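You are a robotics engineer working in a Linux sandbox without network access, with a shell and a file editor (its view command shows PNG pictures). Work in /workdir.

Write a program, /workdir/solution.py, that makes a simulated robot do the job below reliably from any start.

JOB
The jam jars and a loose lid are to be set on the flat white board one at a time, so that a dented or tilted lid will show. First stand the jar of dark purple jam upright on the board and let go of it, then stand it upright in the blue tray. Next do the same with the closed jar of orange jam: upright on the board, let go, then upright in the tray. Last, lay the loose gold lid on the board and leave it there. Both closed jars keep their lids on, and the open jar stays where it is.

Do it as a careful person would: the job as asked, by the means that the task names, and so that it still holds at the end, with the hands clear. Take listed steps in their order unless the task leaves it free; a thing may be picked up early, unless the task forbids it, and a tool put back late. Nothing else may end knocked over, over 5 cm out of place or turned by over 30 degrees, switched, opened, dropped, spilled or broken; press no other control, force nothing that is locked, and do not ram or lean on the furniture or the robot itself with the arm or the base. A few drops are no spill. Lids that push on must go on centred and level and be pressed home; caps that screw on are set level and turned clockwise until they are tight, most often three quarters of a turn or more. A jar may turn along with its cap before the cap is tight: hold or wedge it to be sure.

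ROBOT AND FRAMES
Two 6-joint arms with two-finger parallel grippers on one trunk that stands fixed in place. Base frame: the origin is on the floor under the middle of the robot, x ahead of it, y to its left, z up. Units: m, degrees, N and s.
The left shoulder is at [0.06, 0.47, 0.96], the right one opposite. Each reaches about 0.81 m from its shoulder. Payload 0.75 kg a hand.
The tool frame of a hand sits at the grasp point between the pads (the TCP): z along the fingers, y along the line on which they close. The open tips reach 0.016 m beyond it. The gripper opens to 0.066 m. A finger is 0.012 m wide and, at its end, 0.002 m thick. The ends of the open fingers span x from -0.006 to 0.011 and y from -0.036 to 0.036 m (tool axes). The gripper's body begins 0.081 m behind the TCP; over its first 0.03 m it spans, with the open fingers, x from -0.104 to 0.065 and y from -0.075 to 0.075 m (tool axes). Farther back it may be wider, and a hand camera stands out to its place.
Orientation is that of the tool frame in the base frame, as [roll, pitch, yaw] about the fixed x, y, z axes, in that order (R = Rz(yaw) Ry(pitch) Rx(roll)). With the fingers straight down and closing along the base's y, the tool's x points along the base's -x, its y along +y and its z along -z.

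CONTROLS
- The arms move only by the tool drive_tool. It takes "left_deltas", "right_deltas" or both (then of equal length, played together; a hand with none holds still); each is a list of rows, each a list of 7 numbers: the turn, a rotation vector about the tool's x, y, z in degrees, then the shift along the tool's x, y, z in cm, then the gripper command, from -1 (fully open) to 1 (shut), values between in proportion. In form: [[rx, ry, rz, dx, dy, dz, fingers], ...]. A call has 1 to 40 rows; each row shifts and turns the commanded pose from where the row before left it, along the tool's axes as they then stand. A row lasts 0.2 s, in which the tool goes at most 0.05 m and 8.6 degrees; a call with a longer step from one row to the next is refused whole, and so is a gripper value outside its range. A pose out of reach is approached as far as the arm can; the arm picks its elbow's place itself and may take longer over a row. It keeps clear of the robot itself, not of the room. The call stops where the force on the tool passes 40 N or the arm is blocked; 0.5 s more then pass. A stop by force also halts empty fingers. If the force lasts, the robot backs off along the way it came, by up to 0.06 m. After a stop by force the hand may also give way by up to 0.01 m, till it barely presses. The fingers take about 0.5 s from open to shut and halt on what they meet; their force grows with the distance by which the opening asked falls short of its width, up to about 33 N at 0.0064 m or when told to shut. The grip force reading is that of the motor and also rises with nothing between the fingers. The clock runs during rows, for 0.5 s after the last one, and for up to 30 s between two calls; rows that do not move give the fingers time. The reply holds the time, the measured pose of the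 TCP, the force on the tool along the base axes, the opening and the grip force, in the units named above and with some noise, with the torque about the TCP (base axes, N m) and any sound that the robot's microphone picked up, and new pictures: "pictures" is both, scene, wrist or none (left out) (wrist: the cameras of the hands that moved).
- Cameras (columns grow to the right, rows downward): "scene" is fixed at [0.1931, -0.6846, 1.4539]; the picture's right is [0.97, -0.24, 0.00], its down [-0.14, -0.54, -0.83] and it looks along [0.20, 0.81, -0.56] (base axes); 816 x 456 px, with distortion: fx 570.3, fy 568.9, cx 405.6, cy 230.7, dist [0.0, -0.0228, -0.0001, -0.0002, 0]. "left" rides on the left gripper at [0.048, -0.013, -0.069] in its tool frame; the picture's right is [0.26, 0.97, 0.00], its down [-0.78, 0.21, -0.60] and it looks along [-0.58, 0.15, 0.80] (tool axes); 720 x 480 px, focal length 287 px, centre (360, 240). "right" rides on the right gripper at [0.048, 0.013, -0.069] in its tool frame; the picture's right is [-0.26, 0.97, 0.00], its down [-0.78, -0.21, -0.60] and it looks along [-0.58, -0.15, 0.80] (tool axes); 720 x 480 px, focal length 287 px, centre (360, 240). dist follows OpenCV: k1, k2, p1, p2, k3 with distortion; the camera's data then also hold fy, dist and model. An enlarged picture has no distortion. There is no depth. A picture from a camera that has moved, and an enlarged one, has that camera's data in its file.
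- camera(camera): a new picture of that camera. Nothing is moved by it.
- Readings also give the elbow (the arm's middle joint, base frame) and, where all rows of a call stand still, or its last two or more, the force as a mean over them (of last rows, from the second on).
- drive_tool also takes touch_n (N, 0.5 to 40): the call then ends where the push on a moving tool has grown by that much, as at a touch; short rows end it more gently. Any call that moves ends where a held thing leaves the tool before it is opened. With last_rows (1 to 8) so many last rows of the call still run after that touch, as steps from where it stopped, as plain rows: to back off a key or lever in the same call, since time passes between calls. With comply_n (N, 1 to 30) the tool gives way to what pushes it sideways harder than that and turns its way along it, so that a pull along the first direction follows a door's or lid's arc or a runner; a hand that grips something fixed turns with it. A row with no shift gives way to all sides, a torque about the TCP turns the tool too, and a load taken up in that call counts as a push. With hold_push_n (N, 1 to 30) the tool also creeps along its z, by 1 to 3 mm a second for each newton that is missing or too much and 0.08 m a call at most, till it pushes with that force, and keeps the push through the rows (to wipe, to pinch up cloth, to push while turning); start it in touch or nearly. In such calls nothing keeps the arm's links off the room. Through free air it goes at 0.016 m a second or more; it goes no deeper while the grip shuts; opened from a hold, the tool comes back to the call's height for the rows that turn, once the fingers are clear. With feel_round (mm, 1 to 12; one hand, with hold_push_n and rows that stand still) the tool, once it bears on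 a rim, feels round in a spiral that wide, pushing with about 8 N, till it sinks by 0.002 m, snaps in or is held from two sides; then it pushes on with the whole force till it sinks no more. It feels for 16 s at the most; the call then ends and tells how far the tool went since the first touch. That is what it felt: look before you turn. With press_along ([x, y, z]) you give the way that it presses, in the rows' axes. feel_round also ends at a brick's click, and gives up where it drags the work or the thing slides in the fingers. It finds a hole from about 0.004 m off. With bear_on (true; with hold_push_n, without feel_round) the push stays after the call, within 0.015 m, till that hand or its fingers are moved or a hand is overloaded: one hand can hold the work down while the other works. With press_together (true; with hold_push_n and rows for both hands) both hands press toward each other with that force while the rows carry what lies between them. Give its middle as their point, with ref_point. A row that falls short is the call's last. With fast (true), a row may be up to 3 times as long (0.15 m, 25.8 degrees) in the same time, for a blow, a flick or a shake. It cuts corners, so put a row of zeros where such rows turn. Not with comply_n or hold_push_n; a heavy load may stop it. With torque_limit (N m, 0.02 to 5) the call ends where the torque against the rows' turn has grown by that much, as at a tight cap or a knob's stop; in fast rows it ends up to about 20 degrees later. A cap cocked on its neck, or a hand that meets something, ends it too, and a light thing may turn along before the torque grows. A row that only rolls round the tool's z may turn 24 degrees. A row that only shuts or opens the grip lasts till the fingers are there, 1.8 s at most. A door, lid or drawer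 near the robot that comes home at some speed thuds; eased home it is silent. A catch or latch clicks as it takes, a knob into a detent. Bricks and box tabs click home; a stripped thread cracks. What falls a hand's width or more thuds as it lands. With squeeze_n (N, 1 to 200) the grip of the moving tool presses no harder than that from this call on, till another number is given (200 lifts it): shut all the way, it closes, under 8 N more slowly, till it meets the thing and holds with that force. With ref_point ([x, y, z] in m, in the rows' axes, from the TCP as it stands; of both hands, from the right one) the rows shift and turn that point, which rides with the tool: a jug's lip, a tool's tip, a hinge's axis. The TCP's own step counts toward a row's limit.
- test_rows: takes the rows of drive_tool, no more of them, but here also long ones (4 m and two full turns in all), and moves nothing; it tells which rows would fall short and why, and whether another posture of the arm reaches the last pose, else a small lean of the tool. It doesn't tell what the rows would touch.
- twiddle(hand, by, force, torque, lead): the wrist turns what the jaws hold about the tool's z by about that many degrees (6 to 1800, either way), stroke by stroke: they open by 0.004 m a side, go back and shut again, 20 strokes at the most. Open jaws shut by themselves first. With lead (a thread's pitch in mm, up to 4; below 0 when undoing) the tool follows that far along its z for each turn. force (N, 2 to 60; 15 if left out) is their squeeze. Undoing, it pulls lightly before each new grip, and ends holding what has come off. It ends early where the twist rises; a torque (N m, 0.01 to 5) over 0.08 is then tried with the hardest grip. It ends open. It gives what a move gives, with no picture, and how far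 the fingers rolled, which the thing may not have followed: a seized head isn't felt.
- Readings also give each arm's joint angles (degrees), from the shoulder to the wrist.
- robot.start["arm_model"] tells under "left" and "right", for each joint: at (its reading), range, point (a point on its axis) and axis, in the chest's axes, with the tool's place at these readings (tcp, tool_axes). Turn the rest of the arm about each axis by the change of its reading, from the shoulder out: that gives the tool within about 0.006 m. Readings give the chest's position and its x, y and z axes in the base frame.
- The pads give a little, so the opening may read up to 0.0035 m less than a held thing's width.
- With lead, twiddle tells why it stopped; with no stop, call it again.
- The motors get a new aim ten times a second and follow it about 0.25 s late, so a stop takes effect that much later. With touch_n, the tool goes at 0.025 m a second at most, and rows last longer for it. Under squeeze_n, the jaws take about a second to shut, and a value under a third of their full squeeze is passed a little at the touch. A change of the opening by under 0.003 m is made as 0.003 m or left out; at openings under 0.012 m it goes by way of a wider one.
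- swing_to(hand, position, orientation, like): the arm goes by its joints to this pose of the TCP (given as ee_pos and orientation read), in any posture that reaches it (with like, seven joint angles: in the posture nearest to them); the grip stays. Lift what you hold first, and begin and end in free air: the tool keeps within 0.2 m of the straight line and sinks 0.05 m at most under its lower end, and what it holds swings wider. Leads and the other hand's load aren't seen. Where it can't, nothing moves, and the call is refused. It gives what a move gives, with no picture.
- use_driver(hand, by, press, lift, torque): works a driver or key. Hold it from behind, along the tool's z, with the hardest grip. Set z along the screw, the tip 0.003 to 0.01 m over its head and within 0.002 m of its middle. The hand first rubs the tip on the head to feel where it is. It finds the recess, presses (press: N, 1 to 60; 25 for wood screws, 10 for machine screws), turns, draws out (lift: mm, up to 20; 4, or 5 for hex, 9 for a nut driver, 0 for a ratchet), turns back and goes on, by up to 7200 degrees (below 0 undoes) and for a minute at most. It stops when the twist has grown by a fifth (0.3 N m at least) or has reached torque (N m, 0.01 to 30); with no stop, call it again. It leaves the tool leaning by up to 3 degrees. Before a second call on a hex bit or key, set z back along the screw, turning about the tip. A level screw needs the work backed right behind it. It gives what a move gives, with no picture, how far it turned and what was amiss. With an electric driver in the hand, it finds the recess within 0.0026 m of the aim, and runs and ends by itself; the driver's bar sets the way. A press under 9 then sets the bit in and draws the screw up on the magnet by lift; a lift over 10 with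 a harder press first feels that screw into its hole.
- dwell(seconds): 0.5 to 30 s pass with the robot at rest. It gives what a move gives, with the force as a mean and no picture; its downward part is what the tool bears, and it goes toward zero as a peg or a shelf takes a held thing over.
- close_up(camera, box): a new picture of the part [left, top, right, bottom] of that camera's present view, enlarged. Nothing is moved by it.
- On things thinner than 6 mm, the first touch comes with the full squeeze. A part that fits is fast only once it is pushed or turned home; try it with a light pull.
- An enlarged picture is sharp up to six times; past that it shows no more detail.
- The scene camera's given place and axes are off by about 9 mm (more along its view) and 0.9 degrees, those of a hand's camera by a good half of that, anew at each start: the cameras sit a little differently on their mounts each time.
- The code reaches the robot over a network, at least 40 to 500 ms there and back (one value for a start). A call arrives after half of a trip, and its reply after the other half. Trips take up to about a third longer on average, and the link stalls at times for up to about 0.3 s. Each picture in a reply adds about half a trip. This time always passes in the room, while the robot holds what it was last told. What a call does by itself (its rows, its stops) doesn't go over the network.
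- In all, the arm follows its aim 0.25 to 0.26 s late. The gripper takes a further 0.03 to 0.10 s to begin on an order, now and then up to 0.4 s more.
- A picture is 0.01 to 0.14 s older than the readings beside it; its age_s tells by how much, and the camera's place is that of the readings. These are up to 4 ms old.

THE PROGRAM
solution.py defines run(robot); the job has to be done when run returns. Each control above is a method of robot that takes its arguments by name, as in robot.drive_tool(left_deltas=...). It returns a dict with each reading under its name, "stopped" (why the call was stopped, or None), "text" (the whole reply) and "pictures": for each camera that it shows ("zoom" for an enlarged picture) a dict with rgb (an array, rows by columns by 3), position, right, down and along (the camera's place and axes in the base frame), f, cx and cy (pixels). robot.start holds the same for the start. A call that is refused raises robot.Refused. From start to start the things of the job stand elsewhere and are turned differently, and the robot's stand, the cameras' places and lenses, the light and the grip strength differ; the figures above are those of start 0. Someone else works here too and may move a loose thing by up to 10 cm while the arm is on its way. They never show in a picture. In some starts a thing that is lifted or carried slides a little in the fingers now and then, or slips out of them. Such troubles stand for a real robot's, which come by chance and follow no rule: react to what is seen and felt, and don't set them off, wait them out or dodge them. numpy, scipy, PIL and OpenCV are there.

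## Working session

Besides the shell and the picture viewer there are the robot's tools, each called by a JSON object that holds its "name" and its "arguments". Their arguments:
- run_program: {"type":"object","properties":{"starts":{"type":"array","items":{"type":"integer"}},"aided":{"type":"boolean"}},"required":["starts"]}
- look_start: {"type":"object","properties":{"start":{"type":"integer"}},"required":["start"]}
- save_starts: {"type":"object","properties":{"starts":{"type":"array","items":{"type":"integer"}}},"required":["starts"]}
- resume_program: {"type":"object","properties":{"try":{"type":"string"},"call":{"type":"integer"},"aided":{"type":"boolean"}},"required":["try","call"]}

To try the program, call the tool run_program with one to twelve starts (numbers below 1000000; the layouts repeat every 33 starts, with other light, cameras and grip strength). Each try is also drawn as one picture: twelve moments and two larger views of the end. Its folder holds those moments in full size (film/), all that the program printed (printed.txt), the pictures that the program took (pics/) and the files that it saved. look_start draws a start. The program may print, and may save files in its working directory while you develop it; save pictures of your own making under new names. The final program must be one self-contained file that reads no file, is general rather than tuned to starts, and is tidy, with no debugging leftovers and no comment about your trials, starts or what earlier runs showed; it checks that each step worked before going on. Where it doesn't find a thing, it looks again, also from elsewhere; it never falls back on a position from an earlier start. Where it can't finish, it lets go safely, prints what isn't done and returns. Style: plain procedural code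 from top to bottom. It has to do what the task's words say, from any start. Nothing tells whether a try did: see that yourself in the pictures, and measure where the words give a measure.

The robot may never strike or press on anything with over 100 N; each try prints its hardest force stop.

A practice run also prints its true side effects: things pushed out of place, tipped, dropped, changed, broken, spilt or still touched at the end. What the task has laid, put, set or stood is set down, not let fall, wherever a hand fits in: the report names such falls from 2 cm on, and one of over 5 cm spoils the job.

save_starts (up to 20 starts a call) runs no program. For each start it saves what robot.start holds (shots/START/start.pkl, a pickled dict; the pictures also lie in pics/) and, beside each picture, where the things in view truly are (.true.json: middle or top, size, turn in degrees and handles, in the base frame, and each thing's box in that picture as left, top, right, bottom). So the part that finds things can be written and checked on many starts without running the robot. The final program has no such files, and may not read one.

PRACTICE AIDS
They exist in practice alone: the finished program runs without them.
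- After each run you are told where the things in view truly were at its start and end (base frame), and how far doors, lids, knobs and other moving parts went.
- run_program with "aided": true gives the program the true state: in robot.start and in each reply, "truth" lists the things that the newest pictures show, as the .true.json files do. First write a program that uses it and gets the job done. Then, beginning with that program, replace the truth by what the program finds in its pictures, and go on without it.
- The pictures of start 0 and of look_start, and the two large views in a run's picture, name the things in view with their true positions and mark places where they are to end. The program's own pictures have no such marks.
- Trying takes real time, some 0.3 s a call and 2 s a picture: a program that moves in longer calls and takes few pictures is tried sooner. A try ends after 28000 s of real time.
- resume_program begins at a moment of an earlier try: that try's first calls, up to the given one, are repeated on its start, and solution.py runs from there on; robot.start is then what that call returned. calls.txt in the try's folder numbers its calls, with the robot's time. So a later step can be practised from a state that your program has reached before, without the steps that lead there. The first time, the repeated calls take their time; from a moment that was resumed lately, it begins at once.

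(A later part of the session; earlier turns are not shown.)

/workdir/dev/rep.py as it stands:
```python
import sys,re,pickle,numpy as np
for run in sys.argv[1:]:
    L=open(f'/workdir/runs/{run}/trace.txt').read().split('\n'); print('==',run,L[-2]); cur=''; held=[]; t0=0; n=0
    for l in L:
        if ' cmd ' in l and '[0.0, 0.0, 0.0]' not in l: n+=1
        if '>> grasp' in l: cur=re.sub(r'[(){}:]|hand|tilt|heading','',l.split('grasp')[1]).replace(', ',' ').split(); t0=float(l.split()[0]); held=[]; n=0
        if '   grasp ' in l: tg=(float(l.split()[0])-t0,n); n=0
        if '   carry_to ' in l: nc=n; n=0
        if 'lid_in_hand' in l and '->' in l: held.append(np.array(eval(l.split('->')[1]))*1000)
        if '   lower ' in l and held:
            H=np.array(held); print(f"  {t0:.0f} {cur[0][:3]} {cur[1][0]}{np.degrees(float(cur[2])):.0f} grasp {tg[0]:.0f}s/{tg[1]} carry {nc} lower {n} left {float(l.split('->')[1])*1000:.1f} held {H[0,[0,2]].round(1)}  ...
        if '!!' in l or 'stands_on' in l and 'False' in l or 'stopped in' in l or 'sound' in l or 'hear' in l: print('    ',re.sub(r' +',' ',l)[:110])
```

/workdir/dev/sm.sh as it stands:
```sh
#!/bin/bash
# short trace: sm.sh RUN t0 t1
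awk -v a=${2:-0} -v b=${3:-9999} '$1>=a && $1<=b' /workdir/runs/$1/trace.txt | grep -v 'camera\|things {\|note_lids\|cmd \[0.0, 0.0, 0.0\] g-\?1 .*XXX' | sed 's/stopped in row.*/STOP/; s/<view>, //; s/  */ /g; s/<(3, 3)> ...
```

{"name": "run_program", "arguments": {"starts": [16,17,18,35,33,34,36,37,39,40,44,47], "aided": true}}

```text
start 16: the program ran to its end; ended at 403 s after 377 calls; force stops 0; side effects: none; picture: runs/011_start16/film.png
truly, at the start (base frame, m): blueberry jam jar middle [0.429, 0.224, 0.891], turned 14.0 degrees; melamine offcut middle [0.405, -0.016, 0.847], turned 129.0 degrees; hardware kit tray middle [0.665, 0.07, 0.859], turned -149.0 degrees; apricot jam jar middle [0.446, -0.17, 0.891], turned -124.0 degrees; lid middle [0.44, -0.27, 0.847], turned 90.0 degrees; lid middle [0.446, -0.17, 0.939], turned -124.0 degrees; lid middle [0.429, 0.224, 0.939], turned 14.0 degrees; apricot jam jar middle [0.556, -0.254, 0.891], turned -114.0 degrees
truly, at the end (base frame, m): blueberry jam jar middle [0.668, 0.159, 0.895], turned 10.0 degrees; melamine offcut middle [0.404, -0.016, 0.847], turned 129.0 degrees; hardware kit tray middle [0.665, 0.07, 0.859], turned -149.0 degrees; apricot jam jar middle [0.586, 0.111, 0.895], turned -83.0 degrees; lid middle [0.405, -0.011, 0.862], turned 115.0 degrees; apricot jam jar middle [0.556, -0.254, 0.891], turned -114.0 degrees; lid middle [0.586, 0.111, 0.943], turned -83.0 degrees
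truly, parts that move: fan heater heat dial turns from 0 (shut) to 120 (open) degrees: 0 at the start, 0 to 0 on the way, 0 at the end; cutlery unit top drawer slides from 0 (shut) to 400 (open) mm: 0 at the start, 0 to 0 on the way, 0 at the end; vanity unit right door turns from 0 (shut) to 100 (open) degrees: 0 at the start, 0 to 0 on the way, 0 at the end; vanity unit left door turns from 0 (shut) to 100 (open) degrees: 0 at the start, 0 to 0 on the way, 0 at the end
Done.

start 17: the program ran to its end; ended at 354 s after 363 calls; force stops 0; side effects: none; picture: runs/011_start17/film.png
truly, at the start (base frame, m): blueberry jam jar middle [0.345, 0.221, 0.891], turned -91.0 degrees; melamine offcut middle [0.331, 0.049, 0.847], turned 91.0 degrees; hardware kit tray middle [0.61, 0.154, 0.859], turned 6.0 degrees; apricot jam jar middle [0.372, -0.086, 0.891], turned -92.0 degrees; lid middle [0.39, -0.22, 0.847], turned 90.0 degrees; lid middle [0.372, -0.086, 0.939], turned -92.0 degrees; lid middle [0.345, 0.221, 0.939], turned -91.0 degrees; apricot jam jar middle [0.577, -0.259, 0.891], turned -32.0 degrees
truly, at the end (base frame, m): blueberry jam jar middle [0.557, 0.227, 0.895], turned -76.0 degrees; melamine offcut middle [0.332, 0.049, 0.847], turned 91.0 degrees; hardware kit tray middle [0.61, 0.154, 0.859], turned 6.0 degrees; apricot jam jar middle [0.571, 0.095, 0.895], turned -60.0 degrees; lid middle [0.333, 0.054, 0.862], turned 115.0 degrees; lid middle [0.557, 0.227, 0.943], turned -76.0 degrees; fan heater heat dial middle [0.53, 0.585, 1.073], turned to 0.0 degrees (shut 0.0, open 120.0); apricot jam jar middle [0.577, -0.259, 0.891], turned -32.0 degrees; lid middle [0.571, 0.095, 0.943], turned -60.0 degrees
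truly, parts that move: fan heater heat dial turns from 0 (shut) to 120 (open) degrees: 0 at the start, 0 to 0 on the way, 0 at the end; cutlery unit top drawer slides from 0 (shut) to 400 (open) mm: 0 at the start, 0 to 0 on the way, 0 at the end; vanity unit right door turns from 0 (shut) to 100 (open) degrees: 0 at the start, 0 to 0 on the way, 0 at the end; vanity unit left door turns from 0 (shut) to 100 (open) degrees: 0 at the start, 0 to 0 on the way, 0 at the end
Done.

start 18: the program ran to its end; ended at 594 s after 460 calls; force stops 0; side effects: none; picture: runs/011_start18/film.png
truly, at the start (base frame, m): blueberry jam jar middle [0.495, 0.28, 0.891], turned -51.0 degrees; melamine offcut middle [0.387, 0.107, 0.847], turned -42.0 degrees; hardware kit tray middle [0.656, 0.056, 0.859], turned 174.0 degrees; apricot jam jar middle [0.465, -0.098, 0.891], turned 165.0 degrees; lid middle [0.44, -0.22, 0.847], turned 90.0 degrees; lid middle [0.465, -0.098, 0.939], turned 165.0 degrees; fan heater middle [0.58, 0.65, 0.965], turned -90.0 degrees; fan heater heat dial middle [0.58, 0.585, 1.073], turned to 0.0 degrees (shut 0.0, open 120.0); apricot jam jar middle [0.603, -0.238, 0.891], turned -115.0 degrees; lid middle [0.495, 0.28, 0.939], turned -51.0 degrees
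truly, at the end (base frame, m): blueberry jam jar middle [0.622, 0.135, 0.895], turned -70.0 degrees; melamine offcut middle [0.387, 0.108, 0.847], turned -42.0 degrees; hardware kit tray middle [0.656, 0.056, 0.859], turned 174.0 degrees; apricot jam jar middle [0.61, 0.011, 0.895], turned 172.0 degrees; lid middle [0.388, 0.112, 0.862], turned 107.0 degrees; fan heater heat dial middle [0.58, 0.585, 1.073], turned to 0.0 degrees (shut 0.0, open 120.0)
truly, parts that move: fan heater heat dial turns from 0 (shut) to 120 (open) degrees: 0 at the start, 0 to 0 on the way, 0 at the end; cutlery unit top drawer slides from 0 (shut) to 400 (open) mm: 0 at the start, 0 to 0 on the way, 0 at the end; vanity unit right door turns from 0 (shut) to 100 (open) degrees: 0 at the start, 0 to 0 on the way, 0 at the end; vanity unit left door turns from 0 (shut) to 100 (open) degrees: 0 at the start, 0 to 0 on the way, 0 at the end
Trying again: the right hand lost what it held
Trying again: the orange lid is not where it was
Done.

start 35: the program ran to its end; ended at 616 s after 430 calls; force stops 9, the hardest at 40 N; side effects: none; picture: runs/011_start35/film.png
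truly, at the start (base frame, m): blueberry jam jar middle [0.44, 0.231, 0.891], turned 73.0 degrees; melamine offcut middle [0.445, 0.1, 0.847], turned -175.0 degrees; hardware kit tray middle [0.673, 0.052, 0.859], turned -9.0 degrees; apricot jam jar middle [0.43, -0.086, 0.891], turned 95.0 degrees; lid middle [0.44, -0.22, 0.847], turned 90.0 degrees; lid middle [0.43, -0.086, 0.939], turned 94.0 degrees; fan heater middle [0.58, 0.65, 0.965], turned -90.0 degrees; fan heater heat dial middle [0.58, 0.585, 1.073], turned to 0.0 degrees (shut 0.0, open 120.0); apricot jam jar middle [0.557, -0.225, 0.891], turned 146.0 degrees; lid middle [0.44, 0.231, 0.939], turned 73.0 degrees
truly, at the end (base frame, m): blueberry jam jar middle [0.645, 0.132, 0.895], turned 62.0 degrees; melamine offcut middle [0.445, 0.1, 0.847], turned -175.0 degrees; hardware kit tray middle [0.673, 0.052, 0.859], turned -9.0 degrees; apricot jam jar middle [0.621, -0.016, 0.895], turned 74.0 degrees; lid middle [0.446, 0.102, 0.862], turned 125.0 degrees; apricot jam jar middle [0.557, -0.225, 0.891], turned 146.0 degrees; fan heater heat dial middle [0.58, 0.585, 1.073], turned to 0.0 degrees (shut 0.0, open 120.0)
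truly, parts that move: fan heater heat dial turns from 0 (shut) to 120 (open) degrees: 0 at the start, 0 to 0 on the way, 0 at the end; cutlery unit top drawer slides from 0 (shut) to 400 (open) mm: 0 at the start, 0 to 0 on the way, 0 at the end; vanity unit right door turns from 0 (shut) to 100 (open) degrees: 0 at the start, 0 to 0 on the way, 0 at the end; vanity unit left door turns from 0 (shut) to 100 (open) degrees: 0 at the start, 0 to 0 on the way, 0 at the end
Done.

start 33: the program ran to its end; ended at 389 s after 361 calls; force stops 0; side effects: none; picture: runs/011_start33/film.png
truly, at the start (base frame, m): blueberry jam jar middle [0.32, 0.224, 0.891], turned -178.0 degrees; melamine offcut middle [0.38, 0.05, 0.847], turned 90.0 degrees; hardware kit tray middle [0.575, 0.097, 0.859], turned 159.0 degrees; apricot jam jar middle [0.483, -0.132, 0.891], turned -18.0 degrees; lid middle [0.39, -0.22, 0.847], turned 90.0 degrees; lid middle [0.32, 0.224, 0.939], turned -179.0 degrees; lid middle [0.483, -0.132, 0.939], turned -18.0 degrees; apricot jam jar middle [0.557, -0.255, 0.891], turned 164.0 degrees
truly, at the end (base frame, m): blueberry jam jar middle [0.561, 0.186, 0.895], turned -165.0 degrees; melamine offcut middle [0.38, 0.05, 0.847], turned 90.0 degrees; hardware kit tray middle [0.575, 0.097, 0.859], turned 159.0 degrees; apricot jam jar middle [0.507, 0.042, 0.895], turned 11.0 degrees; lid middle [0.383, 0.053, 0.862], turned 111.0 degrees; lid middle [0.561, 0.186, 0.943], turned -165.0 degrees; fan heater heat dial middle [0.53, 0.585, 1.073], turned to 0.0 degrees (shut 0.0, open 120.0); lid middle [0.507, 0.042, 0.943], turned 11.0 degrees; apricot jam jar middle [0.557, -0.255, 0.891], turned 164.0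 degrees
truly, parts that move: fan heater heat dial turns from 0 (shut) to 120 (open) degrees: 0 at the start, 0 to 0 on the way, 0 at the end; cutlery unit top drawer slides from 0 (shut) to 400 (open) mm: 0 at the start, 0 to 0 on the way, 0 at the end; vanity unit right door turns from 0 (shut) to 100 (open) degrees: -0 at the start, -0 to -0 on the way, 0 at the end; vanity unit left door turns from 0 (shut) to 100 (open) degrees: 0 at the start, 0 to 0 on the way, 0 at the end
Done.

start 34: the program ran to its end; ended at 437 s after 359 calls; force stops 0; side effects: none; picture: runs/011_start34/film.png
truly, at the start (base frame, m): blueberry jam jar middle [0.386, 0.269, 0.891], turned -12.0 degrees; melamine offcut middle [0.353, 0.079, 0.847], turned -76.0 degrees; hardware kit tray middle [0.597, 0.073, 0.859], turned 101.0 degrees; apricot jam jar middle [0.363, -0.105, 0.891], turned 162.0 degrees; lid middle [0.39, -0.22, 0.847], turned 90.0 degrees; lid middle [0.363, -0.105, 0.939], turned 162.0 degrees; lid middle [0.386, 0.269, 0.939], turned -12.0 degrees; apricot jam jar middle [0.54, -0.235, 0.891], turned -93.0 degrees
truly, at the end (base frame, m): blueberry jam jar middle [0.568, 0.108, 0.895], turned -12.0 degrees; melamine offcut middle [0.353, 0.079, 0.847], turned -76.0 degrees; hardware kit tray middle [0.597, 0.073, 0.859], turned 101.0 degrees; apricot jam jar middle [0.529, 0.014, 0.895], turned 147.0 degrees; lid middle [0.353, 0.082, 0.862], turned 115.0 degrees; fan heater heat dial middle [0.53, 0.585, 1.073], turned to 0.0 degrees (shut 0.0, open 120.0); apricot jam jar middle [0.54, -0.235, 0.891], turned -93.0 degrees; lid middle [0.568, 0.108, 0.943], turned -12.0 degrees
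truly, parts that move: fan heater heat dial turns from 0 (shut) to 120 (open) degrees: 0 at the start, 0 to 0 on the way, 0 at the end; cutlery unit top drawer slides from 0 (shut) to 400 (open) mm: 0 at the start, 0 to 0 on the way, 0 at the end; vanity unit right door turns from 0 (shut) to 100 (open) degrees: 0 at the start, 0 to 0 on the way, 0 at the end; vanity unit left door turns from 0 (shut) to 100 (open) degrees: 0 at the start, 0 to 0 on the way, 0 at the end
Done.

start 36: the program ran to its end; ended at 564 s after 381 calls; force stops 0; side effects: none; picture: runs/011_start36/film.png
truly, at the start (base frame, m): blueberry jam jar middle [0.383, 0.274, 0.891], turned -110.0 degrees; melamine offcut middle [0.35, 0.087, 0.847], turned 62.0 degrees; hardware kit tray middle [0.64, 0.091, 0.859], turned -19.0 degrees; apricot jam jar middle [0.364, -0.06, 0.891], turned -14.0 degrees; lid middle [0.39, -0.22, 0.847], turned 90.0 degrees; lid middle [0.364, -0.06, 0.939], turned -14.0 degrees; lid middle [0.383, 0.274, 0.939], turned -110.0 degrees; apricot jam jar middle [0.484, -0.205, 0.891], turned -77.0 degrees
truly, at the end (base frame, m): blueberry jam jar middle [0.622, 0.178, 0.895], turned -105.0 degrees; melamine offcut middle [0.35, 0.087, 0.847], turned 62.0 degrees; hardware kit tray middle [0.64, 0.091, 0.859], turned -19.0 degrees; apricot jam jar middle [0.582, 0.055, 0.895], turned -4.0 degrees; lid middle [0.35, 0.089, 0.862], turned 107.0 degrees; apricot jam jar middle [0.484, -0.205, 0.891], turned -77.0 degrees; lid middle [0.622, 0.178, 0.943], turned -105.0 degrees
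truly, parts that move: fan heater heat dial turns from 0 (shut) to 120 (open) degrees: 0 at the start, 0 to 0 on the way, 0 at the end; cutlery unit top drawer slides from 0 (shut) to 400 (open) mm: 0 at the start, 0 to 0 on the way, 0 at the end; vanity unit right door turns from 0 (shut) to 100 (open) degrees: 0 at the start, 0 to 0 on the way, 0 at the end; vanity unit left door turns from 0 (shut) to 100 (open) degrees: 0 at the start, 0 to 0 on the way, 0 at the end
Done.

start 37: the program ran to its end; ended at 447 s after 393 calls; force stops 0; side effects: none; picture: runs/011_start37/film.png
truly, at the start (base frame, m): blueberry jam jar middle [0.413, 0.298, 0.891], turned 180.0 degrees; melamine offcut middle [0.343, 0.142, 0.847], turned -82.0 degrees; hardware kit tray middle [0.674, 0.215, 0.859], turned 176.0 degrees; apricot jam jar middle [0.494, -0.03, 0.891], turned 170.0 degrees; lid middle [0.39, -0.12, 0.847], turned 90.0 degrees; lid middle [0.413, 0.298, 0.939], turned 180.0 degrees; lid middle [0.494, -0.03, 0.939], turned 170.0 degrees; apricot jam jar middle [0.529, -0.145, 0.891], turned -68.0 degrees
truly, at the end (base frame, m): blueberry jam jar middle [0.635, 0.296, 0.895], turned -171.0 degrees; melamine offcut middle [0.343, 0.142, 0.847], turned -82.0 degrees; hardware kit tray middle [0.674, 0.215, 0.859], turned 176.0 degrees; apricot jam jar middle [0.629, 0.167, 0.895], turned -154.0 degrees; lid middle [0.344, 0.14, 0.862], turned 114.0 degrees; cleaning sponge middle [0.46, -0.47, 0.856]; apricot jam jar middle [0.529, -0.145, 0.891], turned -68.0 degrees; lid middle [0.635, 0.296, 0.943], turned -171.0 degrees
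truly, parts that move: fan heater heat dial turns from 0 (shut) to 120 (open) degrees: 0 at the start, 0 to 0 on the way, 0 at the end; vanity unit right door turns from 0 (shut) to 100 (open) degrees: 0 at the start, 0 to 0 on the way, -0 at the end; cutlery unit top drawer slides from 0 (shut) to 400 (open) mm: 0 at the start, 0 to 0 on the way, 0 at the end; vanity unit left door turns from 0 (shut) to 100 (open) degrees: 0 at the start, 0 to 0 on the way, -0 at the end
Done.

start 39: the program ran to its end; ended at 465 s after 378 calls; force stops 0; side effects: none; picture: runs/011_start39/film.png
truly, at the start (base frame, m): blueberry jam jar middle [0.548, 0.25, 0.891], turned 70.0 degrees; melamine offcut middle [0.388, 0.114, 0.847], turned 159.0 degrees; hardware kit tray middle [0.62, 0.08, 0.859], turned 90.0 degrees; apricot jam jar middle [0.426, -0.055, 0.891], turned 63.0 degrees; lid middle [0.44, -0.17, 0.847], turned 90.0 degrees; lid middle [0.426, -0.055, 0.939], turned 63.0 degrees; fan heater heat dial middle [0.58, 0.635, 1.073], turned to 0.0 degrees (shut 0.0, open 120.0); fan heater middle [0.58, 0.7, 0.965], turned -90.0 degrees
truly, at the end (base frame, m): blueberry jam jar middle [0.598, 0.124, 0.895], turned 63.0 degrees; melamine offcut middle [0.388, 0.114, 0.847], turned 159.0 degrees; hardware kit tray middle [0.62, 0.08, 0.859], turned 90.0 degrees; apricot jam jar middle [0.543, 0.029, 0.895], turned 89.0 degrees; lid middle [0.391, 0.118, 0.862], turned 107.0 degrees; lid middle [0.598, 0.124, 0.943], turned 63.0 degrees
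truly, parts that move: fan heater heat dial turns from 0 (shut) to 120 (open) degrees: 0 at the start, 0 to 0 on the way, 0 at the end; cutlery unit top drawer slides from 0 (shut) to 400 (open) mm: 0 at the start, 0 to 0 on the way, 0 at the end; vanity unit right door turns from 0 (shut) to 100 (open) degrees: -0 at the start, -0 to -0 on the way, 0 at the end; vanity unit left door turns from 0 (shut) to 100 (open) degrees: 0 at the start, 0 to 0 on the way, 0 at the end
Done.

start 40: the program ran to its end; ended at 359 s after 388 calls; force stops 0; side effects: none; picture: runs/011_start40/film.png
truly, at the start (base frame, m): blueberry jam jar middle [0.443, 0.268, 0.891], turned -70.0 degrees; melamine offcut middle [0.339, 0.14, 0.847], turned -160.0 degrees; hardware kit tray middle [0.631, 0.197, 0.859], turned -172.0 degrees; apricot jam jar middle [0.478, -0.075, 0.891], turned 176.0 degrees; lid middle [0.39, -0.12, 0.847], turned 90.0 degrees; lid middle [0.443, 0.268, 0.939], turned -71.0 degrees; lid middle [0.478, -0.075, 0.939], turned 176.0 degrees; apricot jam jar middle [0.619, -0.156, 0.891], turned -29.0 degrees
truly, at the end (base frame, m): blueberry jam jar middle [0.579, 0.268, 0.895], turned -66.0 degrees; melamine offcut middle [0.339, 0.139, 0.847], turned -160.0 degrees; hardware kit tray middle [0.631, 0.197, 0.859], turned -172.0 degrees; apricot jam jar middle [0.596, 0.14, 0.895], turned -133.0 degrees; lid middle [0.341, 0.144, 0.862], turned 96.0 degrees; lid middle [0.579, 0.268, 0.943], turned -66.0 degrees; cleaning sponge middle [0.46, -0.47, 0.856]; lid middle [0.596, 0.14, 0.943], turned -133.0 degrees
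truly, parts that move: fan heater heat dial turns from 0 (shut) to 120 (open) degrees: 0 at the start, 0 to 0 on the way, 0 at the end; cutlery unit top drawer slides from 0 (shut) to 400 (open) mm: 0 at the start, 0 to 0 on the way, 0 at the end; vanity unit right door turns from 0 (shut) to 100 (open) degrees: 0 at the start, 0 to 0 on the way, 0 at the end; vanity unit left door turns from 0 (shut) to 100 (open) degrees: 0 at the start, 0 to 0 on the way, 0 at the end
Done.

start 44: the program ran to its end; ended at 471 s after 393 calls; force stops 0; side effects: none; picture: runs/011_start44/film.png
truly, at the start (base frame, m): blueberry jam jar middle [0.413, 0.278, 0.891], turned 74.0 degrees; melamine offcut middle [0.438, 0.115, 0.847], turned 91.0 degrees; hardware kit tray middle [0.645, 0.108, 0.859], turned 152.0 degrees; apricot jam jar middle [0.404, -0.049, 0.891], turned -30.0 degrees; lid middle [0.44, -0.17, 0.847], turned 90.0 degrees; lid middle [0.413, 0.278, 0.939], turned 74.0 degrees; lid middle [0.404, -0.049, 0.939], turned -31.0 degrees; apricot jam jar middle [0.636, -0.21, 0.891], turned 75.0 degrees
truly, at the end (base frame, m): blueberry jam jar middle [0.644, 0.193, 0.895], turned 78.0 degrees; melamine offcut middle [0.438, 0.115, 0.847], turned 91.0 degrees; hardware kit tray middle [0.645, 0.108, 0.859], turned 152.0 degrees; apricot jam jar middle [0.581, 0.082, 0.895], turned -10.0 degrees; lid middle [0.439, 0.117, 0.862], turned 97.0 degrees
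truly, parts that move: fan heater heat dial turns from 0 (shut) to 120 (open) degrees: 0 at the start, 0 to 0 on the way, 0 at the end; cutlery unit top drawer slides from 0 (shut) to 400 (open) mm: 0 at the start, 0 to 0 on the way, 0 at the end; vanity unit right door turns from 0 (shut) to 100 (open) degrees: 0 at the start, 0 to 0 on the way, 0 at the end; vanity unit left door turns from 0 (shut) to 100 (open) degrees: 0 at the start, 0 to 0 on the way, 0 at the end
Trying again: the left hand lost what it held
Done.

start 47: the program ran to its end; ended at 489 s after 500 calls; force stops 3, the hardest at 40 N; side effects: none; picture: runs/011_start47/film.png
truly, at the start (base frame, m): blueberry jam jar middle [0.495, 0.33, 0.891], turned -67.0 degrees; melamine offcut middle [0.343, 0.116, 0.847], turned 30.0 degrees; hardware kit tray middle [0.63, 0.127, 0.859], turned -175.0 degrees; apricot jam jar middle [0.409, -0.044, 0.891], turned -28.0 degrees; lid middle [0.39, -0.17, 0.847], turned 90.0 degrees; lid middle [0.409, -0.044, 0.939], turned -28.0 degrees; lid middle [0.495, 0.33, 0.939], turned -67.0 degrees; apricot jam jar middle [0.56, -0.172, 0.891], turned -154.0 degrees
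truly, at the end (base frame, m): blueberry jam jar middle [0.581, 0.2, 0.895], turned -78.0 degrees; melamine offcut middle [0.343, 0.116, 0.847], turned 30.0 degrees; hardware kit tray middle [0.63, 0.127, 0.859], turned -176.0 degrees; apricot jam jar middle [0.601, 0.067, 0.895], turned -11.0 degrees; lid middle [0.345, 0.119, 0.862], turned 100.0 degrees; lid middle [0.581, 0.2, 0.943], turned -78.0 degrees; fan heater heat dial middle [0.53, 0.635, 1.073], turned to 0.0 degrees (shut 0.0, open 120.0); apricot jam jar middle [0.56, -0.172, 0.891], turned -154.0 degrees; cleaning sponge middle [0.46, -0.52, 0.856]
truly, parts that move: fan heater heat dial turns from 0 (shut) to 120 (open) degrees: 0 at the start, 0 to 0 on the way, 0 at the end; cutlery unit top drawer slides from 0 (shut) to 400 (open) mm: 0 at the start, 0 to 0 on the way, 0 at the end; vanity unit right door turns from 0 (shut) to 100 (open) degrees: 0 at the start, 0 to 0 on the way, 0 at the end; vanity unit left door turns from 0 (shut) to 100 (open) degrees: 0 at the start, 0 to 0 on the way, 0 at the end
Trying again: the left hand did not get where it should
Done.
```

```bash
cd /workdir; cp dev/act.py dev/act_011.py; cp dev/vision.py dev/vision_011.py; export W=170
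for r in 18 44 47; do echo == $r; t=$(grep -m1 '!! deliver' runs/011_start$r/trace.txt | cut -d' ' -f1); dev/sm.sh 011_start$r $(python3 -c "print($t-($r==47)*22-7,$t+.1)") | grep -v 'nearest_lid\|goal_in\|g-1\|!!' | cut -c1-200; done; grep -h -E '>> (transfer|grasp|search)|!! grasp|spot_in' runs/011_start18/trace.txt | cut -c1-120 | tail -22 | head -14;  python3 - <<'E'
import glob,re,numpy as np
for f in sorted(glob.glob('/workdir/runs/011_*/trace.txt')):
    G=np.array([(float(m[1]),float(m[2])) for m in re.finditer(r'g1 at .* gap (0\.0\d*) (\S+)',open(f).read())])
    print(f[18:-10],G.min(0),np.median(G,0),G.max(0))
E
```

```text
== 18
356.3 #277 r cmd [1.4,-1.6,7.2] g1 at [0.3954,0.1032,0.9715] F [14.2,19.5,-9.7] q [34,76,51,19] gap 0.06 13.1 
357.3 #278 r cmd [0.0,0.0,0.0] g1 at [0.3954,0.1033,0.972] F [14.7,18.1,-9.6] q [34,76,52,19] gap 0.06 12.9 
357.3 lid_in_hand (,right,orange,1.0472) -> [-0.0026,-0.0,0.0094]
362.0 #281 r cmd [41.8,-30.3,2.9] g1 at [0.4349,0.0789,0.993] F [4.8,4.8,0.8] q [32,77,51,16] gap 0.0563 0.1 STOP
362.0 >> recover (,orange,{hand:right,tilt:1.0472,heading:1.2647,goal:tray,near:None})
362.0 recover -> False
362.0 TRUTH blu [0.622,0.135,0.895] t0 ; mel [0.387,0.107,0.847] t0 ; har [0.656,0.056,0.859] t0 ; apr [0.412,0.1,0.907] t0 ; lid [0.44,-0.22,0.847] t0 ; lid [0.412,0.1,0
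362.0 >> let_go (,right)
== 44
104.0 #74 l cmd [0.0,0.0,0.0] g1 at [0.4133,0.2779,0.9453] F [-10.7,5.9,0.0] q [-3,121,0,34] gap 0.059 13.0 
104.0 grasp -> None
104.0 TRUTH blu [0.413,0.278,0.891] t0 ; mel [0.438,0.115,0.847] t0 ; har [0.645,0.108,0.859] t0 ; apr [0.404,-0.049,0.891] t0 ; lid [0.44,-0.17,0.847] t0 ; lid [0.413,0.
104.0 >> deliver (,purple,{hand:left,tilt:0.4887,heading:-0.4922,goal:board,near:None})
104.0 >> carry_to (,purple,{hand:left,tilt:0.4887,heading:-0.4922,goal:board,near:None},[0.4395,0.1171,0.955],-0.7491)
104.0 lid_in_hand (,left,purple,0.4887) -> [0.0039,-0.0,0.0037]
107.1 #76 l cmd [-0.1,-0.6,41.8] g1 at [0.4132,0.2776,0.9758] F [-0.7,1.9,-2.4] q [-6,117,-1,40] gap 0.0565 0.0 STOP
107.1 >> recover (,purple,{hand:left,tilt:0.4887,heading:-0.4922,goal:board,near:None})
107.1 recover -> False
107.1 TRUTH blu [0.413,0.28,0.891] t0 ; mel [0.438,0.115,0.847] t0 ; har [0.645,0.108,0.859] t0 ; apr [0.404,-0.049,0.891] t0 ; lid [0.44,-0.17,0.847] t0 ; lid [0.413,0.2
107.1 >> let_go (,left)
== 47
351.2 #367 l cmd [0.0,0.0,0.0] g1 at [0.585,0.0798,0.9422] F [3.1,-3.6,0.9] q [37,76,-67,30] gap 0.0596 10.8 
351.2 grasp -> None
351.2 TRUTH blu [0.581,0.199,0.895] t0 ; mel [0.343,0.116,0.847] t0 ; har [0.63,0.127,0.859] t0 ; apr [0.59,0.068,0.895] t0 ; lid [0.39,-0.17,0.847] t0 ; lid [0.59,0.068,
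351.2 >> deliver (,orange,{hand:left,tilt:1.0472,heading:-0.2028,goal:tray,near:None})
351.2 >> carry_to (,orange,{hand:left,tilt:1.0472,heading:-0.2028,goal:tray,near:None},[0.5903,0.0761,0.943],-0.2025)
351.2 lid_in_hand (,left,orange,1.0472) -> [-0.0014,0.0,0.0089]
354.4 #369 l cmd [7.6,-3.0,52.9] g1 at [0.5881,0.0773,0.9629] F [3.1,-3.5,-16.2] q [37,71,-55,34] gap 0.0596 10.8 
356.7 #370 l cmd [1.2,-2.3,29.9] g1 at [0.59,0.0765,0.9663] F [-0.4,1.2,-2.1] q [37,71,-56,34] gap 0.0596 10.9 STOP
358.7 #371 l cmd [-1.8,-1.9,34.7] g1 at [0.5876,0.0763,0.9627] F [10.0,-8.6,-15.2] q [37,71,-55,34] gap 0.0596 10.7 
360.7 #372 l cmd [1.7,-0.4,30.3] g1 at [0.5887,0.0761,0.9661] F [23.2,-23.4,-21.5] q [37,71,-56,34] gap 0.0596 10.7 
363.0 #373 l cmd [1.2,0.2,26.8] g1 at [0.588,0.077,0.964] F [0.8,-2.3,-10.5] q [37,71,-55,34] gap 0.0596 10.8 
364.8 #374 l cmd [0.2,-2.3,28.8] g1 at [0.5886,0.0765,0.9667] F [17.8,-16.8,-17.7] q [37,71,-56,34] gap 0.0596 10.9 
364.8 >> recover (,orange,{hand:left,tilt:1.0472,heading:-0.2028,goal:tray,near:None})
364.8 >> deliver (,orange,{hand:left,tilt:1.0472,heading:-0.2028,goal:None,near:[0.5888,0.074,0.9705]})
364.8 >> carry_to (,orange,{hand:left,tilt:1.0472,heading:-0.2028,goal:None,near:[0.5888,0.074,0.9705]},[0.6038,0.074,0.943],-0.1930)
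322.8 >> transfer (, orange, tray)
326.6 >> grasp (, orange, {hand:right, tilt:1.0472, heading:1.2647, goal:tray, near:None})
366.9 >> search (, orange)
368.0    spot_in (, <view>, orange) -> None
368.0    spot_in (, <view>, orange) -> None
377.6    spot_in (, <view>, orange) -> [0.0, 0.0, 1.0]
381.7 >> grasp (, orange, {hand:right, tilt:1.0472, heading:1.2675, goal:tray, near:None})
388.7 !! grasp Trouble('the orange lid is not where it was')
388.7 >> search (, orange)
388.7    spot_in (, <view>, orange) -> [0.0, 0.0, 1.0]
395.7 >> grasp (, orange, {hand:left, tilt:1.1170, heading:-0.1154, goal:tray, near:None})
482.3 >> transfer (, loose, board)
490.0 >> grasp (, loose, {hand:right, tilt:0.6283, heading:0.7876, goal:board, near:None})
579.1 >> search (, purple)
start16 [0.0592 0.1   ] [ 0.0598 19.4   ] [ 0.0614 26.5   ]
start17 [ 0.059 15.1  ] [ 0.0592 19.1   ] [ 0.06 29.3 ]
start18 [0.0563 0.1   ] [ 0.06 13.2 ] [ 0.0606 14.7   ]
start33 [ 0.0594 12.2   ] [ 0.0598 19.25  ] [ 0.0601 20.5   ]
start34 [ 0.0591 12.2   ] [ 0.0597 18.6   ] [ 0.0602 20.1   ]
start35 [ 0.0591 12.2   ] [ 0.0591 21.65  ] [ 0.0602 32.6   ]
start36 [0.0592 8.4   ] [ 0.0603 12.4   ] [ 0.0605 14.2   ]
start37 [ 0.0592 14.    ] [ 0.0597 15.3   ] [ 0.06 20.2 ]
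start39 [ 0.0599 13.4   ] [ 0.0602 15.6   ] [ 0.0605 16.7   ]
start40 [0.0592 9.    ] [ 0.0601 11.7   ] [ 0.0605 14.7   ]
start44 [0.0565 0.    ] [ 0.059 13.   ] [ 0.0605 14.1   ]
start47 [0.0591 8.2   ] [ 0.0596 10.8   ] [ 0.0605 15.5   ]
```

```bash
cd /workdir; export W=220; dev/sm.sh 011_start47 305 332 | grep -v 'cmd \[0.0,0.0,0.0\]' | grep -v 'TRUTH' | tail -22| cut -c1-190; echo; dev/sm.sh 011_start18 381 389 | cut -c1-190; grep -B1 -A1 'gap 0.0614' runs/011_start16/trace.txt | cut -c1-200; grep -h 'stands_on' runs/011_*/trace.txt | grep -c False; grep -h 'in_place' runs/011_*/trace.txt | grep -c False
```

```text
310.2 goal_in_view (,tray) -> False
312.4 #320 r cmd [186.0,-83.0,-43.0] g-1 at [0.4061,-0.251,1.1302] F [-12.3,-2.3,-9.2] q [-15,107,41,52] gap 0.0661 0.1 
313.2 #321 r cmd [5.2,4.4,-10.5] g-1 at [0.413,-0.2495,1.1215] F [-12.8,-5.5,-8.9] q [-13,105,38,54] gap 0.0661 0.1 
314.0 goal_in_view (,tray) -> False
315.6 #324 r cmd [-47.7,97.0,-38.3] g-1 at [0.3567,-0.16,1.0802] F [10.5,9.7,4.3] q [-15,117,-2,27] gap 0.0661 0.2 
316.4 goal_in_view (,tray) -> False
318.6 #327 r cmd [86.0,-158.3,124.2] g-1 at [0.4027,-0.3334,1.2051] F [-11.5,2.3,-11.7] q [-14,91,44,80] gap 0.0661 0.0 
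319.3 #328 r cmd [6.4,-1.1,-10.3] g-1 at [0.4101,-0.3356,1.1966] F [-13.0,-0.8,-12.7] q [-12,89,42,81] gap 0.0661 0.1 
320.1 goal_in_view (,tray) -> True
320.1 watch_goal -> None
320.1 plan_transfer (,orange,[0.5898,0.0763,0.943],tray) -> {hand:left,tilt:1.0472,heading:-0.2028,goal:tray,near:None}
320.1 plan_transfer (,orange,[0.5898,0.0763,0.943],tray) -> {hand:left,tilt:1.0472,heading:-0.2028,goal:tray,near:None}
320.1 >> grasp (,orange,{hand:left,tilt:1.0472,heading:-0.2028,goal:tray,near:None})
322.0 #331 l cmd [2.0,-1.4,44.9] g-1 at [0.5402,0.0995,1.0342] F [2.1,-0.2,-8.4] q [21,81,-26,31] gap 0.0661 0.3 
323.3 #332 l cmd [-29.6,-10.0,-2.9] g-1 at [0.5101,0.0916,1.0424] F [13.0,-15.0,-1.2] q [18,87,-60,36] gap 0.0661 0.0 
324.1 #333 l cmd [4.2,1.0,-10.2] g-1 at [0.5105,0.0964,1.0438] F [-7.6,10.4,-5.1] q [18,87,-60,38] gap 0.0661 0.0 
325.5 #334 l cmd [-0.7,-1.3,-49.0] g-1 at [0.5106,0.0934,1.0054] F [-4.0,0.8,3.6] q [21,90,-66,35] gap 0.0661 0.0 
326.3 nearest_lid ([0.5898,0.0763,0.943],0.0300) -> {centre:[0.5941,0.0747,0.9422],axis:[-0.0186,0.0046,0.9998],fit:1.0000,seen:1.0000,kind:orange}
328.7 #337 l cmd [47.1,-10.0,-41.1] g-1 at [0.5558,0.0841,0.9588] F [-12.6,11.0,2.8] q [31,83,-69,32] gap 0.0661 0.0 
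329.5 #338 l cmd [-2.9,4.7,-1.2] g-1 at [0.5554,0.0865,0.9541] F [4.9,-6.6,1.0] q [32,83,-69,32] gap 0.0661 0.0 
330.3 nearest_lid ([0.5941,0.0747,0.9422],0.0150) -> {centre:[0.5937,0.0747,0.9422],axis:[-0.0086,-0.0056,0.9999],fit:1.0000,seen:1.0000,kind:orange}
331.5 #341 l cmd [-1.2,-1.2,11.7] g-1 at [0.5545,0.0879,0.9513] F [13.2,-14.2,-4.4] q [32,84,-70,32] gap 0.0661 0.1 

381.7 #294 l cmd [0.0,0.0,0.0] g-1 at [0.3772,0.2466,1.1605] F [-9.2,6.9,-8.2] q [-19,101,-3,56] gap 0.066 0.0 
381.7 goal_in_view (,tray) -> True
381.7 watch_goal -> None
381.7 plan_transfer (,orange,[0.3899,0.116,0.969],tray) -> {hand:right,tilt:1.0472,heading:1.2675,goal:tray,near:None}
381.7 plan_transfer (,orange,[0.3899,0.116,0.969],tray) -> {hand:right,tilt:1.0472,heading:1.2675,goal:tray,near:None}
381.7 >> grasp (,orange,{hand:right,tilt:1.0472,heading:1.2675,goal:tray,near:None})
386.6 #296 r cmd [-80.4,357.9,-50.6] g-1 at [0.3578,0.044,1.0255] F [-11.0,-12.1,-1.3] q [18,89,44,25] gap 0.066 0.0 
387.7 #297 r cmd [15.0,-13.1,28.5] g-1 at [0.3768,0.04,1.0389] F [12.2,15.7,0.9] q [18,90,53,22] gap 0.066 0.1 
388.7 #298 r cmd [0.0,0.0,0.0] g-1 at [0.3772,0.0395,1.0397] F [12.1,15.1,-0.2] q [18,90,53,22] gap 0.066 0.0 
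388.7 nearest_lid ([0.3899,0.116,0.969],0.0300) -> None
388.7 !! grasp Trouble('the orange lid is not where it was')
388.7 >> recover (,orange,{hand:right,tilt:1.0472,heading:1.2675,goal:tray,near:None})
388.7 recover -> False
388.7 TRUTH blu [0.622,0.135,0.895] t0 ; mel [0.387,0.107,0.847] t0 ; har [0.656,0.056,0.859] t0 ; apr [0.412,0.1,0.907] t0 ; lid [0.44,-0.22,0.847] t0 ; lid [0.412,0.1,0.955] t0 ; lid [0.62
388.7 >> let_go (,right)
388.7 let_go -> None
388.7 >> search (,orange)
388.7 fit_jar (<(480,720,6)>,[0.4117,0.0979,0.955],[0.0,0.0,1.0]) -> {centre:[0.4138,0.1015,0.9528],axis:[0.0125,-0.0206,0.9997],score:0.5085,jam:0.0490}
388.7 spot_in (,orange) -> [0.0,0.0,1.0]
388.7 search -> [0.0,0.0,1.0]
388.7 TRUTH blu [0.622,0.135,0.895] t0 ; mel [0.387,0.107,0.847] t0 ; har [0.656,0.056,0.859] t0 ; apr [0.412,0.1,0.907] t0 ; lid [0.44,-0.22,0.847] t0 ; lid [0.412,0.1,0.955] t0 ; lid [0.62
388.7 plan_transfer (,orange,[0.4117,0.0979,0.955],tray) -> {hand:left,tilt:1.1170,heading:-0.1154,goal:tray,near:None}
388.7 >> watch_goal (,{hand:left,tilt:1.1170,heading:-0.1154,goal:tray,near:None})
230.1    goal_in_view (, <view>, board) -> True
233.1       #213 r cmd [-18.8, 52.6, -8.5] g1 at [0.4203, -0.074, 0.9782] F [-11.4, -13.4, -3.7] q [15, 93, 3, 36] gap 0.0614 0.1  
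234.5       #214 r cmd [0.0, 0.0, 0.0] g1 at [0.4201, -0.0721, 0.9809] F [-11.4, -11.5, -7.4] q [15, 93, 2, 37] gap 0.0592 18.5  
1
0
```

```bash
cd /workdir; grep -E 'stopped in|>> (transfer|lower|carry)' runs/011_start35/trace.txt | sed 's/stopped in row.*/STOP/; s/  */ /g; s/, /,/g' | cut -c1-140; python3 dev/rep.py 011_start16 011_start35 011_start40 2>&1 | cut -c1-200 | head -20
```

```text
95.0 >> transfer (,purple,board)
122.9 >> carry_to (,purple,{hand:left,tilt:0.4887,heading:-0.5645,goal:board,near:None},[0.4469,0.0971,0.955],-0.7670)
141.8 >> lower (,left,[0.4488,0.0953,0.9588],<(3,3)>)
157.7 >> transfer (,purple,tray)
209.0 >> carry_to (,purple,{hand:left,tilt:0.9774,heading:-0.5612,goal:tray,near:None},[0.6432,0.1323,0.943],-0.5249)
235.6 >> lower (,left,[0.6369,0.1359,0.9462],<(3,3)>)
257.9 >> transfer (,orange,board)
293.9 >> carry_to (,orange,{hand:right,tilt:0.9774,heading:0.5898,goal:board,near:None},[0.4469,0.0971,0.955],0.9721)
321.3 >> lower (,right,[0.4436,0.0922,0.9597],<(3,3)>)
343.9 >> transfer (,orange,tray)
370.7 >> carry_to (,orange,{hand:right,tilt:1.1170,heading:1.1808,goal:tray,near:None},[0.6176,-0.0196,0.943],0.4700)
385.0 #279 r cmd [-0.2,0.4,7.9] g1 at [0.4534,0.0944,0.9702] F [-2.0,-1.0,-1.2] q [38,72,68,16] gap 0.0591 21.7 STOP
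400.1 #289 r cmd [0.1,-0.5,5.5] g1 at [0.4906,0.0668,0.9692] F [-2.5,-0.1,0.7] q [37,73,55,10] gap 0.0591 21.1 STOP
411.1 #296 r cmd [-2.6,-0.6,20.9] g1 at [0.4957,0.0639,0.9765] F [2.0,4.1,-0.1] q [37,71,39,12] gap 0.0591 21.5 STOP
417.9 #299 r cmd [1.3,0.5,26.6] g1 at [0.4957,0.0628,0.9765] F [2.1,2.3,-0.9] q [37,71,39,12] gap 0.0591 21.6 STOP
422.2 #301 r cmd [-0.9,0.4,22.2] g1 at [0.4955,0.0624,0.9756] F [-4.4,-2.3,-0.4] q [37,72,38,12] gap 0.0591 21.6 STOP
428.7 #304 r cmd [-0.1,-1.9,17.0] g1 at [0.4957,0.0638,0.9813] F [-0.1,3.0,-0.1] q [37,71,40,12] gap 0.0591 20.8 STOP
436.4 #308 r cmd [1.0,-0.8,18.0] g1 at [0.4954,0.0629,0.9821] F [0.4,1.9,-0.1] q [36,71,38,12] gap 0.0591 21.2 STOP
445.8 #313 r cmd [-1.7,0.7,12.7] g1 at [0.4954,0.0624,0.9854] F [-6.1,-5.2,-3.4] q [36,71,37,12] gap 0.0591 22.0 STOP
452.7 #317 r cmd [2.6,0.7,17.3] g1 at [0.4948,0.0632,0.9872] F [0.4,1.2,-0.8] q [36,72,40,12] gap 0.0591 21.9 STOP
476.1 >> lower (,right,[0.6095,-0.0237,0.948],<(3,3)>)
500.4 >> transfer (,loose,board)
533.5 >> carry_to (,loose,{hand:right,tilt:0.7679,heading:0.3697,goal:board,near:None},[0.4469,0.0971,0.8625],0.9721)
570.4 >> lower (,right,[0.4434,0.0919,0.8767],<(3,3)>)
== 011_start16 402.7 cpu 56
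  79 pur l40 grasp 16s/7 carry 7 lower 6 left 1.9 held [1.6 4.7] drift [-0.1 -0.3] max 0.3
  132 pur l56 grasp 18s/7 carry 9 lower 13 left -1.6 held [-0.4  8.2] drift [0.1 0. ] max 1.4
  205 ora r32 grasp 17s/7 carry 7 lower 9 left 0.5 held [2.2 3.7] drift [ 4.6 13.7] max 13.7
  261 ora l48 grasp 17s/7 carry 9 lower 13 left -0.7 held [1.4 6.4] drift [-0.3 -0.4] max 0.4
  326 loo r28 grasp 18s/7 carry 6 lower 7 left 0.1 held [ 5.8 12.9] drift [0.4 0.1] max 0.4
== 011_start35 616.3 cpu 58
  104 pur l28 grasp 19s/5 carry 5 lower 6 left 0.9 held [3.8 2. ] drift [0.3 0.1] max 0.7
  161 pur l56 grasp 48s/18 carry 7 lower 10 left 2.9 held [-2.5  9.2] drift [ 1.1 -1.4] max 1.6
  265 ora r56 grasp 29s/9 carry 6 lower 10 left 1.8 held [-0.1  8.9] drift [ 0.6 -1.3] max 1.3
     385.0 #279 r cmd [-0.2, 0.4, 7.9] g1 at [0.4534, 0.0944, 0.9702] F [-2.0, -1.0, -1.2] q [38, 72, 68, 16] gap 0
     400.1 #289 r cmd [0.1, -0.5, 5.5] g1 at [0.4906, 0.0668, 0.9692] F [-2.5, -0.1, 0.7] q [37, 73, 55, 10] gap 0.
     411.1 #296 r cmd [-2.6, -0.6, 20.9] g1 at [0.4957, 0.0639, 0.9765] F [2.0, 4.1, -0.1] q [37, 71, 39, 12] gap 0
     417.9 #299 r cmd [1.3, 0.5, 26.6] g1 at [0.4957, 0.0628, 0.9765] F [2.1, 2.3, -0.9] q [37, 71, 39, 12] gap 0.0
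     422.2 #301 r cmd [-0.9, 0.4, 22.2] g1 at [0.4955, 0.0624, 0.9756] F [-4.4, -2.3, -0.4] q [37, 72, 38, 12] gap 
     428.7 #304 r cmd [-0.1, -1.9, 17.0] g1 at [0.4957, 0.0638, 0.9813] F [-0.1, 3.0, -0.1] q [37, 71, 40, 12] gap 
     436.4 #308 r cmd [1.0, -0.8, 18.0] g1 at [0.4954, 0.0629, 0.9821] F [0.4, 1.9, -0.1] q [36, 71, 38, 12] gap 0.
     445.8 #313 r cmd [-1.7, 0.7, 12.7] g1 at [0.4954, 0.0624, 0.9854] F [-6.1, -5.2, -3.4] q [36, 71, 37, 12] gap 
     452.7 #317 r cmd [2.6, 0.7, 17.3] g1 at [0.4948, 0.0632, 0.9872] F [0.4, 1.2, -0.8] q [36, 72, 40, 12] gap 0.0
  348 ora r64 grasp 23s/8 carry 47 lower 11 left -0.5 held [-2.4  9.9] drift [2.9 0.4] max 2.9
```

```bash
cd /workdir; export W=200; dev/sm.sh 011_start16 229 252 | grep -v 'goal_in\|cmd \[0.0,0.0,0.0\]' | cut -c1-170 | head -16; echo; n=$(grep -n 'stands_on.*False' runs/011_start47/trace.txt | cut -d: -f1); sed -n "$((n-14)),$((n+14))p" runs/011_start47/trace.txt | sed 's/  */ /g; s/, /,/g' | grep -v 'camera\|cmd \[0.0,0.0,0.0\]' | cut -c1-260
```

```text
229.3 #209 r cmd [-12.0,41.4,-16.4] g1 at [0.4354,-0.1279,0.9878] F [-13.4,-11.6,-8.8] q [9,100,3,34] gap 0.0601 20.0 
230.1 nearest_lid ([0.431,-0.1363,0.9748],0.0250) -> {centre:[0.4307,-0.1369,0.9764],axis:[-0.0234,-0.0507,0.9984],fit:0.9722,seen:0.9722,kind:orange}
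230.1 lid_in_hand (,right,orange,0.5585) -> [0.0019,-0.0,0.0035]
233.1 #213 r cmd [-18.8,52.6,-8.5] g1 at [0.4203,-0.074,0.9782] F [-11.4,-13.4,-3.7] q [15,93,3,36] gap 0.0614 0.1 
234.5 nearest_lid ([0.4165,-0.0814,0.9679],0.0250) -> {centre:[0.4182,-0.0801,0.9554],axis:[0.0192,-0.0087,0.9998],fit:0.9444,seen:0.9444,kind:orange}
234.5 lid_in_hand (,right,orange,0.5585) -> [0.007,-0.0,0.0168]
236.3 #216 r cmd [-3.6,-3.6,29.1] g1 at [0.4172,-0.0745,0.9828] F [4.6,6.9,-13.5] q [15,92,3,39] gap 0.0592 19.2 
237.1 #217 r cmd [-0.5,-0.9,10.7] g1 at [0.4166,-0.0754,0.9972] F [13.1,14.0,-4.2] q [13,92,3,39] gap 0.0592 19.2 
241.5 #219 r cmd [-18.7,64.6,-17.6] g1 at [0.3998,-0.0135,1.0012] F [-12.2,-17.6,-9.0] q [20,82,2,42] gap 0.0592 19.6 
242.3 nearest_lid ([0.398,-0.0227,0.9882],0.0250) -> {centre:[0.3996,-0.0206,0.9754],axis:[-0.0153,-0.02,0.9997],fit:0.9583,seen:0.9583,kind:orange}
242.3 lid_in_hand (,right,orange,0.5585) -> [0.0068,0.0,0.0174]
242.3 carry_to -> ([0.3974,-0.0226,0.9734],)
242.3 >> lower (,right,[0.3974,-0.0226,0.9734],)
245.3 #223 r cmd [-0.7,-1.0,-14.1] g1 at [0.3999,-0.0113,0.9921] F [-4.4,-6.4,-3.1] q [21,82,2,42] gap 0.0592 18.7 
246.2 #224 r cmd [1.1,-1.3,-4.1] g1 at [0.4007,-0.0128,0.9881] F [1.5,3.0,2.6] q [21,82,3,42] gap 0.0592 19.3 
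247.0 #225 r cmd [-1.1,1.3,-3.7] g1 at [0.4007,-0.0125,0.9831] F [3.2,3.0,1.7] q [21,84,3,40] gap 0.0592 18.7 

297.5 things {board:[0.3444,0.1192,0.5208],loose:[0.391,-0.1679,0.8465],orange:[0.5903,0.0761,0.993],purple:[0.5837,0.2047,0.943],tray:[0.633,0.1311,0.0803],open:[0.563,-0.1696,0.939]}
297.5 TRUTH blu [0.581,0.199,0.895] t0 ; mel [0.343,0.116,0.847] t0 ; har [0.63,0.127,0.859] t0 ; apr [0.59,0.068,0.895] t0 ; lid [0.39,-0.17,0.847] t0 ; lid [0.59,0.068,0.943] t0 ; lid [0.581,0.199,0.943] t0 ; apr [0.56,-0.172,0.891] t0
297.5 deliver -> None
297.5 things {board:[0.3444,0.1192,0.5208],loose:[0.391,-0.1679,0.8465],orange:[0.5903,0.0761,0.942],purple:[0.5837,0.2047,0.943],tray:[0.633,0.1311,0.0803],open:[0.563,-0.1696,0.939]}
297.5 TRUTH blu [0.581,0.199,0.895] t0 ; mel [0.343,0.116,0.847] t0 ; har [0.63,0.127,0.859] t0 ; apr [0.59,0.068,0.895] t0 ; lid [0.39,-0.17,0.847] t0 ; lid [0.59,0.068,0.943] t0 ; lid [0.581,0.199,0.943] t0 ; apr [0.56,-0.172,0.891] t0
297.5 >> let_go (,left)
300.1 #306 l cmd [1.0,-0.8,41.0] g-1 at [0.5842,0.0808,0.9639] F [0.7,-1.7,-8.6] q [34,72,-26,27] gap 0.0661 0.0 
301.4 #307 l cmd [1.3,-2.7,12.7] g-1 at [0.5868,0.0788,0.976] F [7.3,-5.3,-5.6] q [33,72,-26,26] gap 0.0661 0.0 
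302.7 #308 l cmd [-49.9,22.5,12.1] g-1 at [0.5397,0.1009,0.9968] F [14.7,-13.7,-1.7] q [22,86,-32,25] gap 0.0661 0.0 
302.7 let_go -> None
303.5 nearest_lid (<view>,[0.5903,0.0761,0.942],0.0400) -> {centre:[0.5898,0.0763,0.937],axis:[0.7172,-0.2604,0.6464],fit:0.8611,seen:0.8611,kind:orange}
303.5 stands_on (,left,orange,tray) -> False
303.5 things {board:[0.3444,0.1192,0.5208],loose:[0.391,-0.1679,0.8465],orange:[0.5898,0.0763,0.943],purple:[0.5837,0.2047,0.943],tray:[0.633,0.1311,0.0803],open:[0.563,-0.1696,0.939]}
303.5 TRUTH blu [0.581,0.199,0.895] t0 ; mel [0.343,0.116,0.847] t0 ; har [0.63,0.127,0.859] t0 ; apr [0.59,0.068,0.895] t0 ; lid [0.39,-0.17,0.847] t0 ; lid [0.59,0.068,0.943] t0 ; lid [0.581,0.199,0.943] t0 ; apr [0.56,-0.172,0.891] t0
303.5 >> search (,orange)
303.5 note_lids (,<view>,(orange,purple,orange)) -> (orange)
303.5 fit_jar (<view>,<(480,720,6)>,[0.5898,0.0763,0.943],[0.0,0.0,1.0]) -> {centre:[0.5976,0.072,0.9386],axis:[-0.0196,0.0252,0.9995],score:0.5525,jam:0.2079}
303.5 spot_in (,<view>,orange) -> [0.0,0.0,1.0]
303.5 search -> [0.0,0.0,1.0]
303.5 things {board:[0.3444,0.1192,0.5208],loose:[0.391,-0.1679,0.8465],orange:[0.5898,0.0763,0.943],purple:[0.5837,0.2047,0.943],tray:[0.633,0.1311,0.0803],open:[0.563,-0.1696,0.939]}
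303.5 TRUTH blu [0.581,0.199,0.895] t0 ; mel [0.343,0.116,0.847] t0 ; har [0.63,0.127,0.859] t0 ; apr [0.59,0.068,0.895] t0 ; lid [0.39,-0.17,0.847] t0 ; lid [0.59,0.068,0.943] t0 ; lid [0.581,0.199,0.943] t0 ; apr [0.56,-0.172,0.891] t0
303.5 plan_transfer (,orange,[0.5898,0.0763,0.943],tray) -> {hand:left,tilt:1.0472,heading:-0.2028,goal:tray,near:None}
303.5 >> watch_goal (,{hand:left,tilt:1.0472,heading:-0.2028,goal:tray,near:None})
303.5 goal_in_view (,<view>,tray) -> False
```

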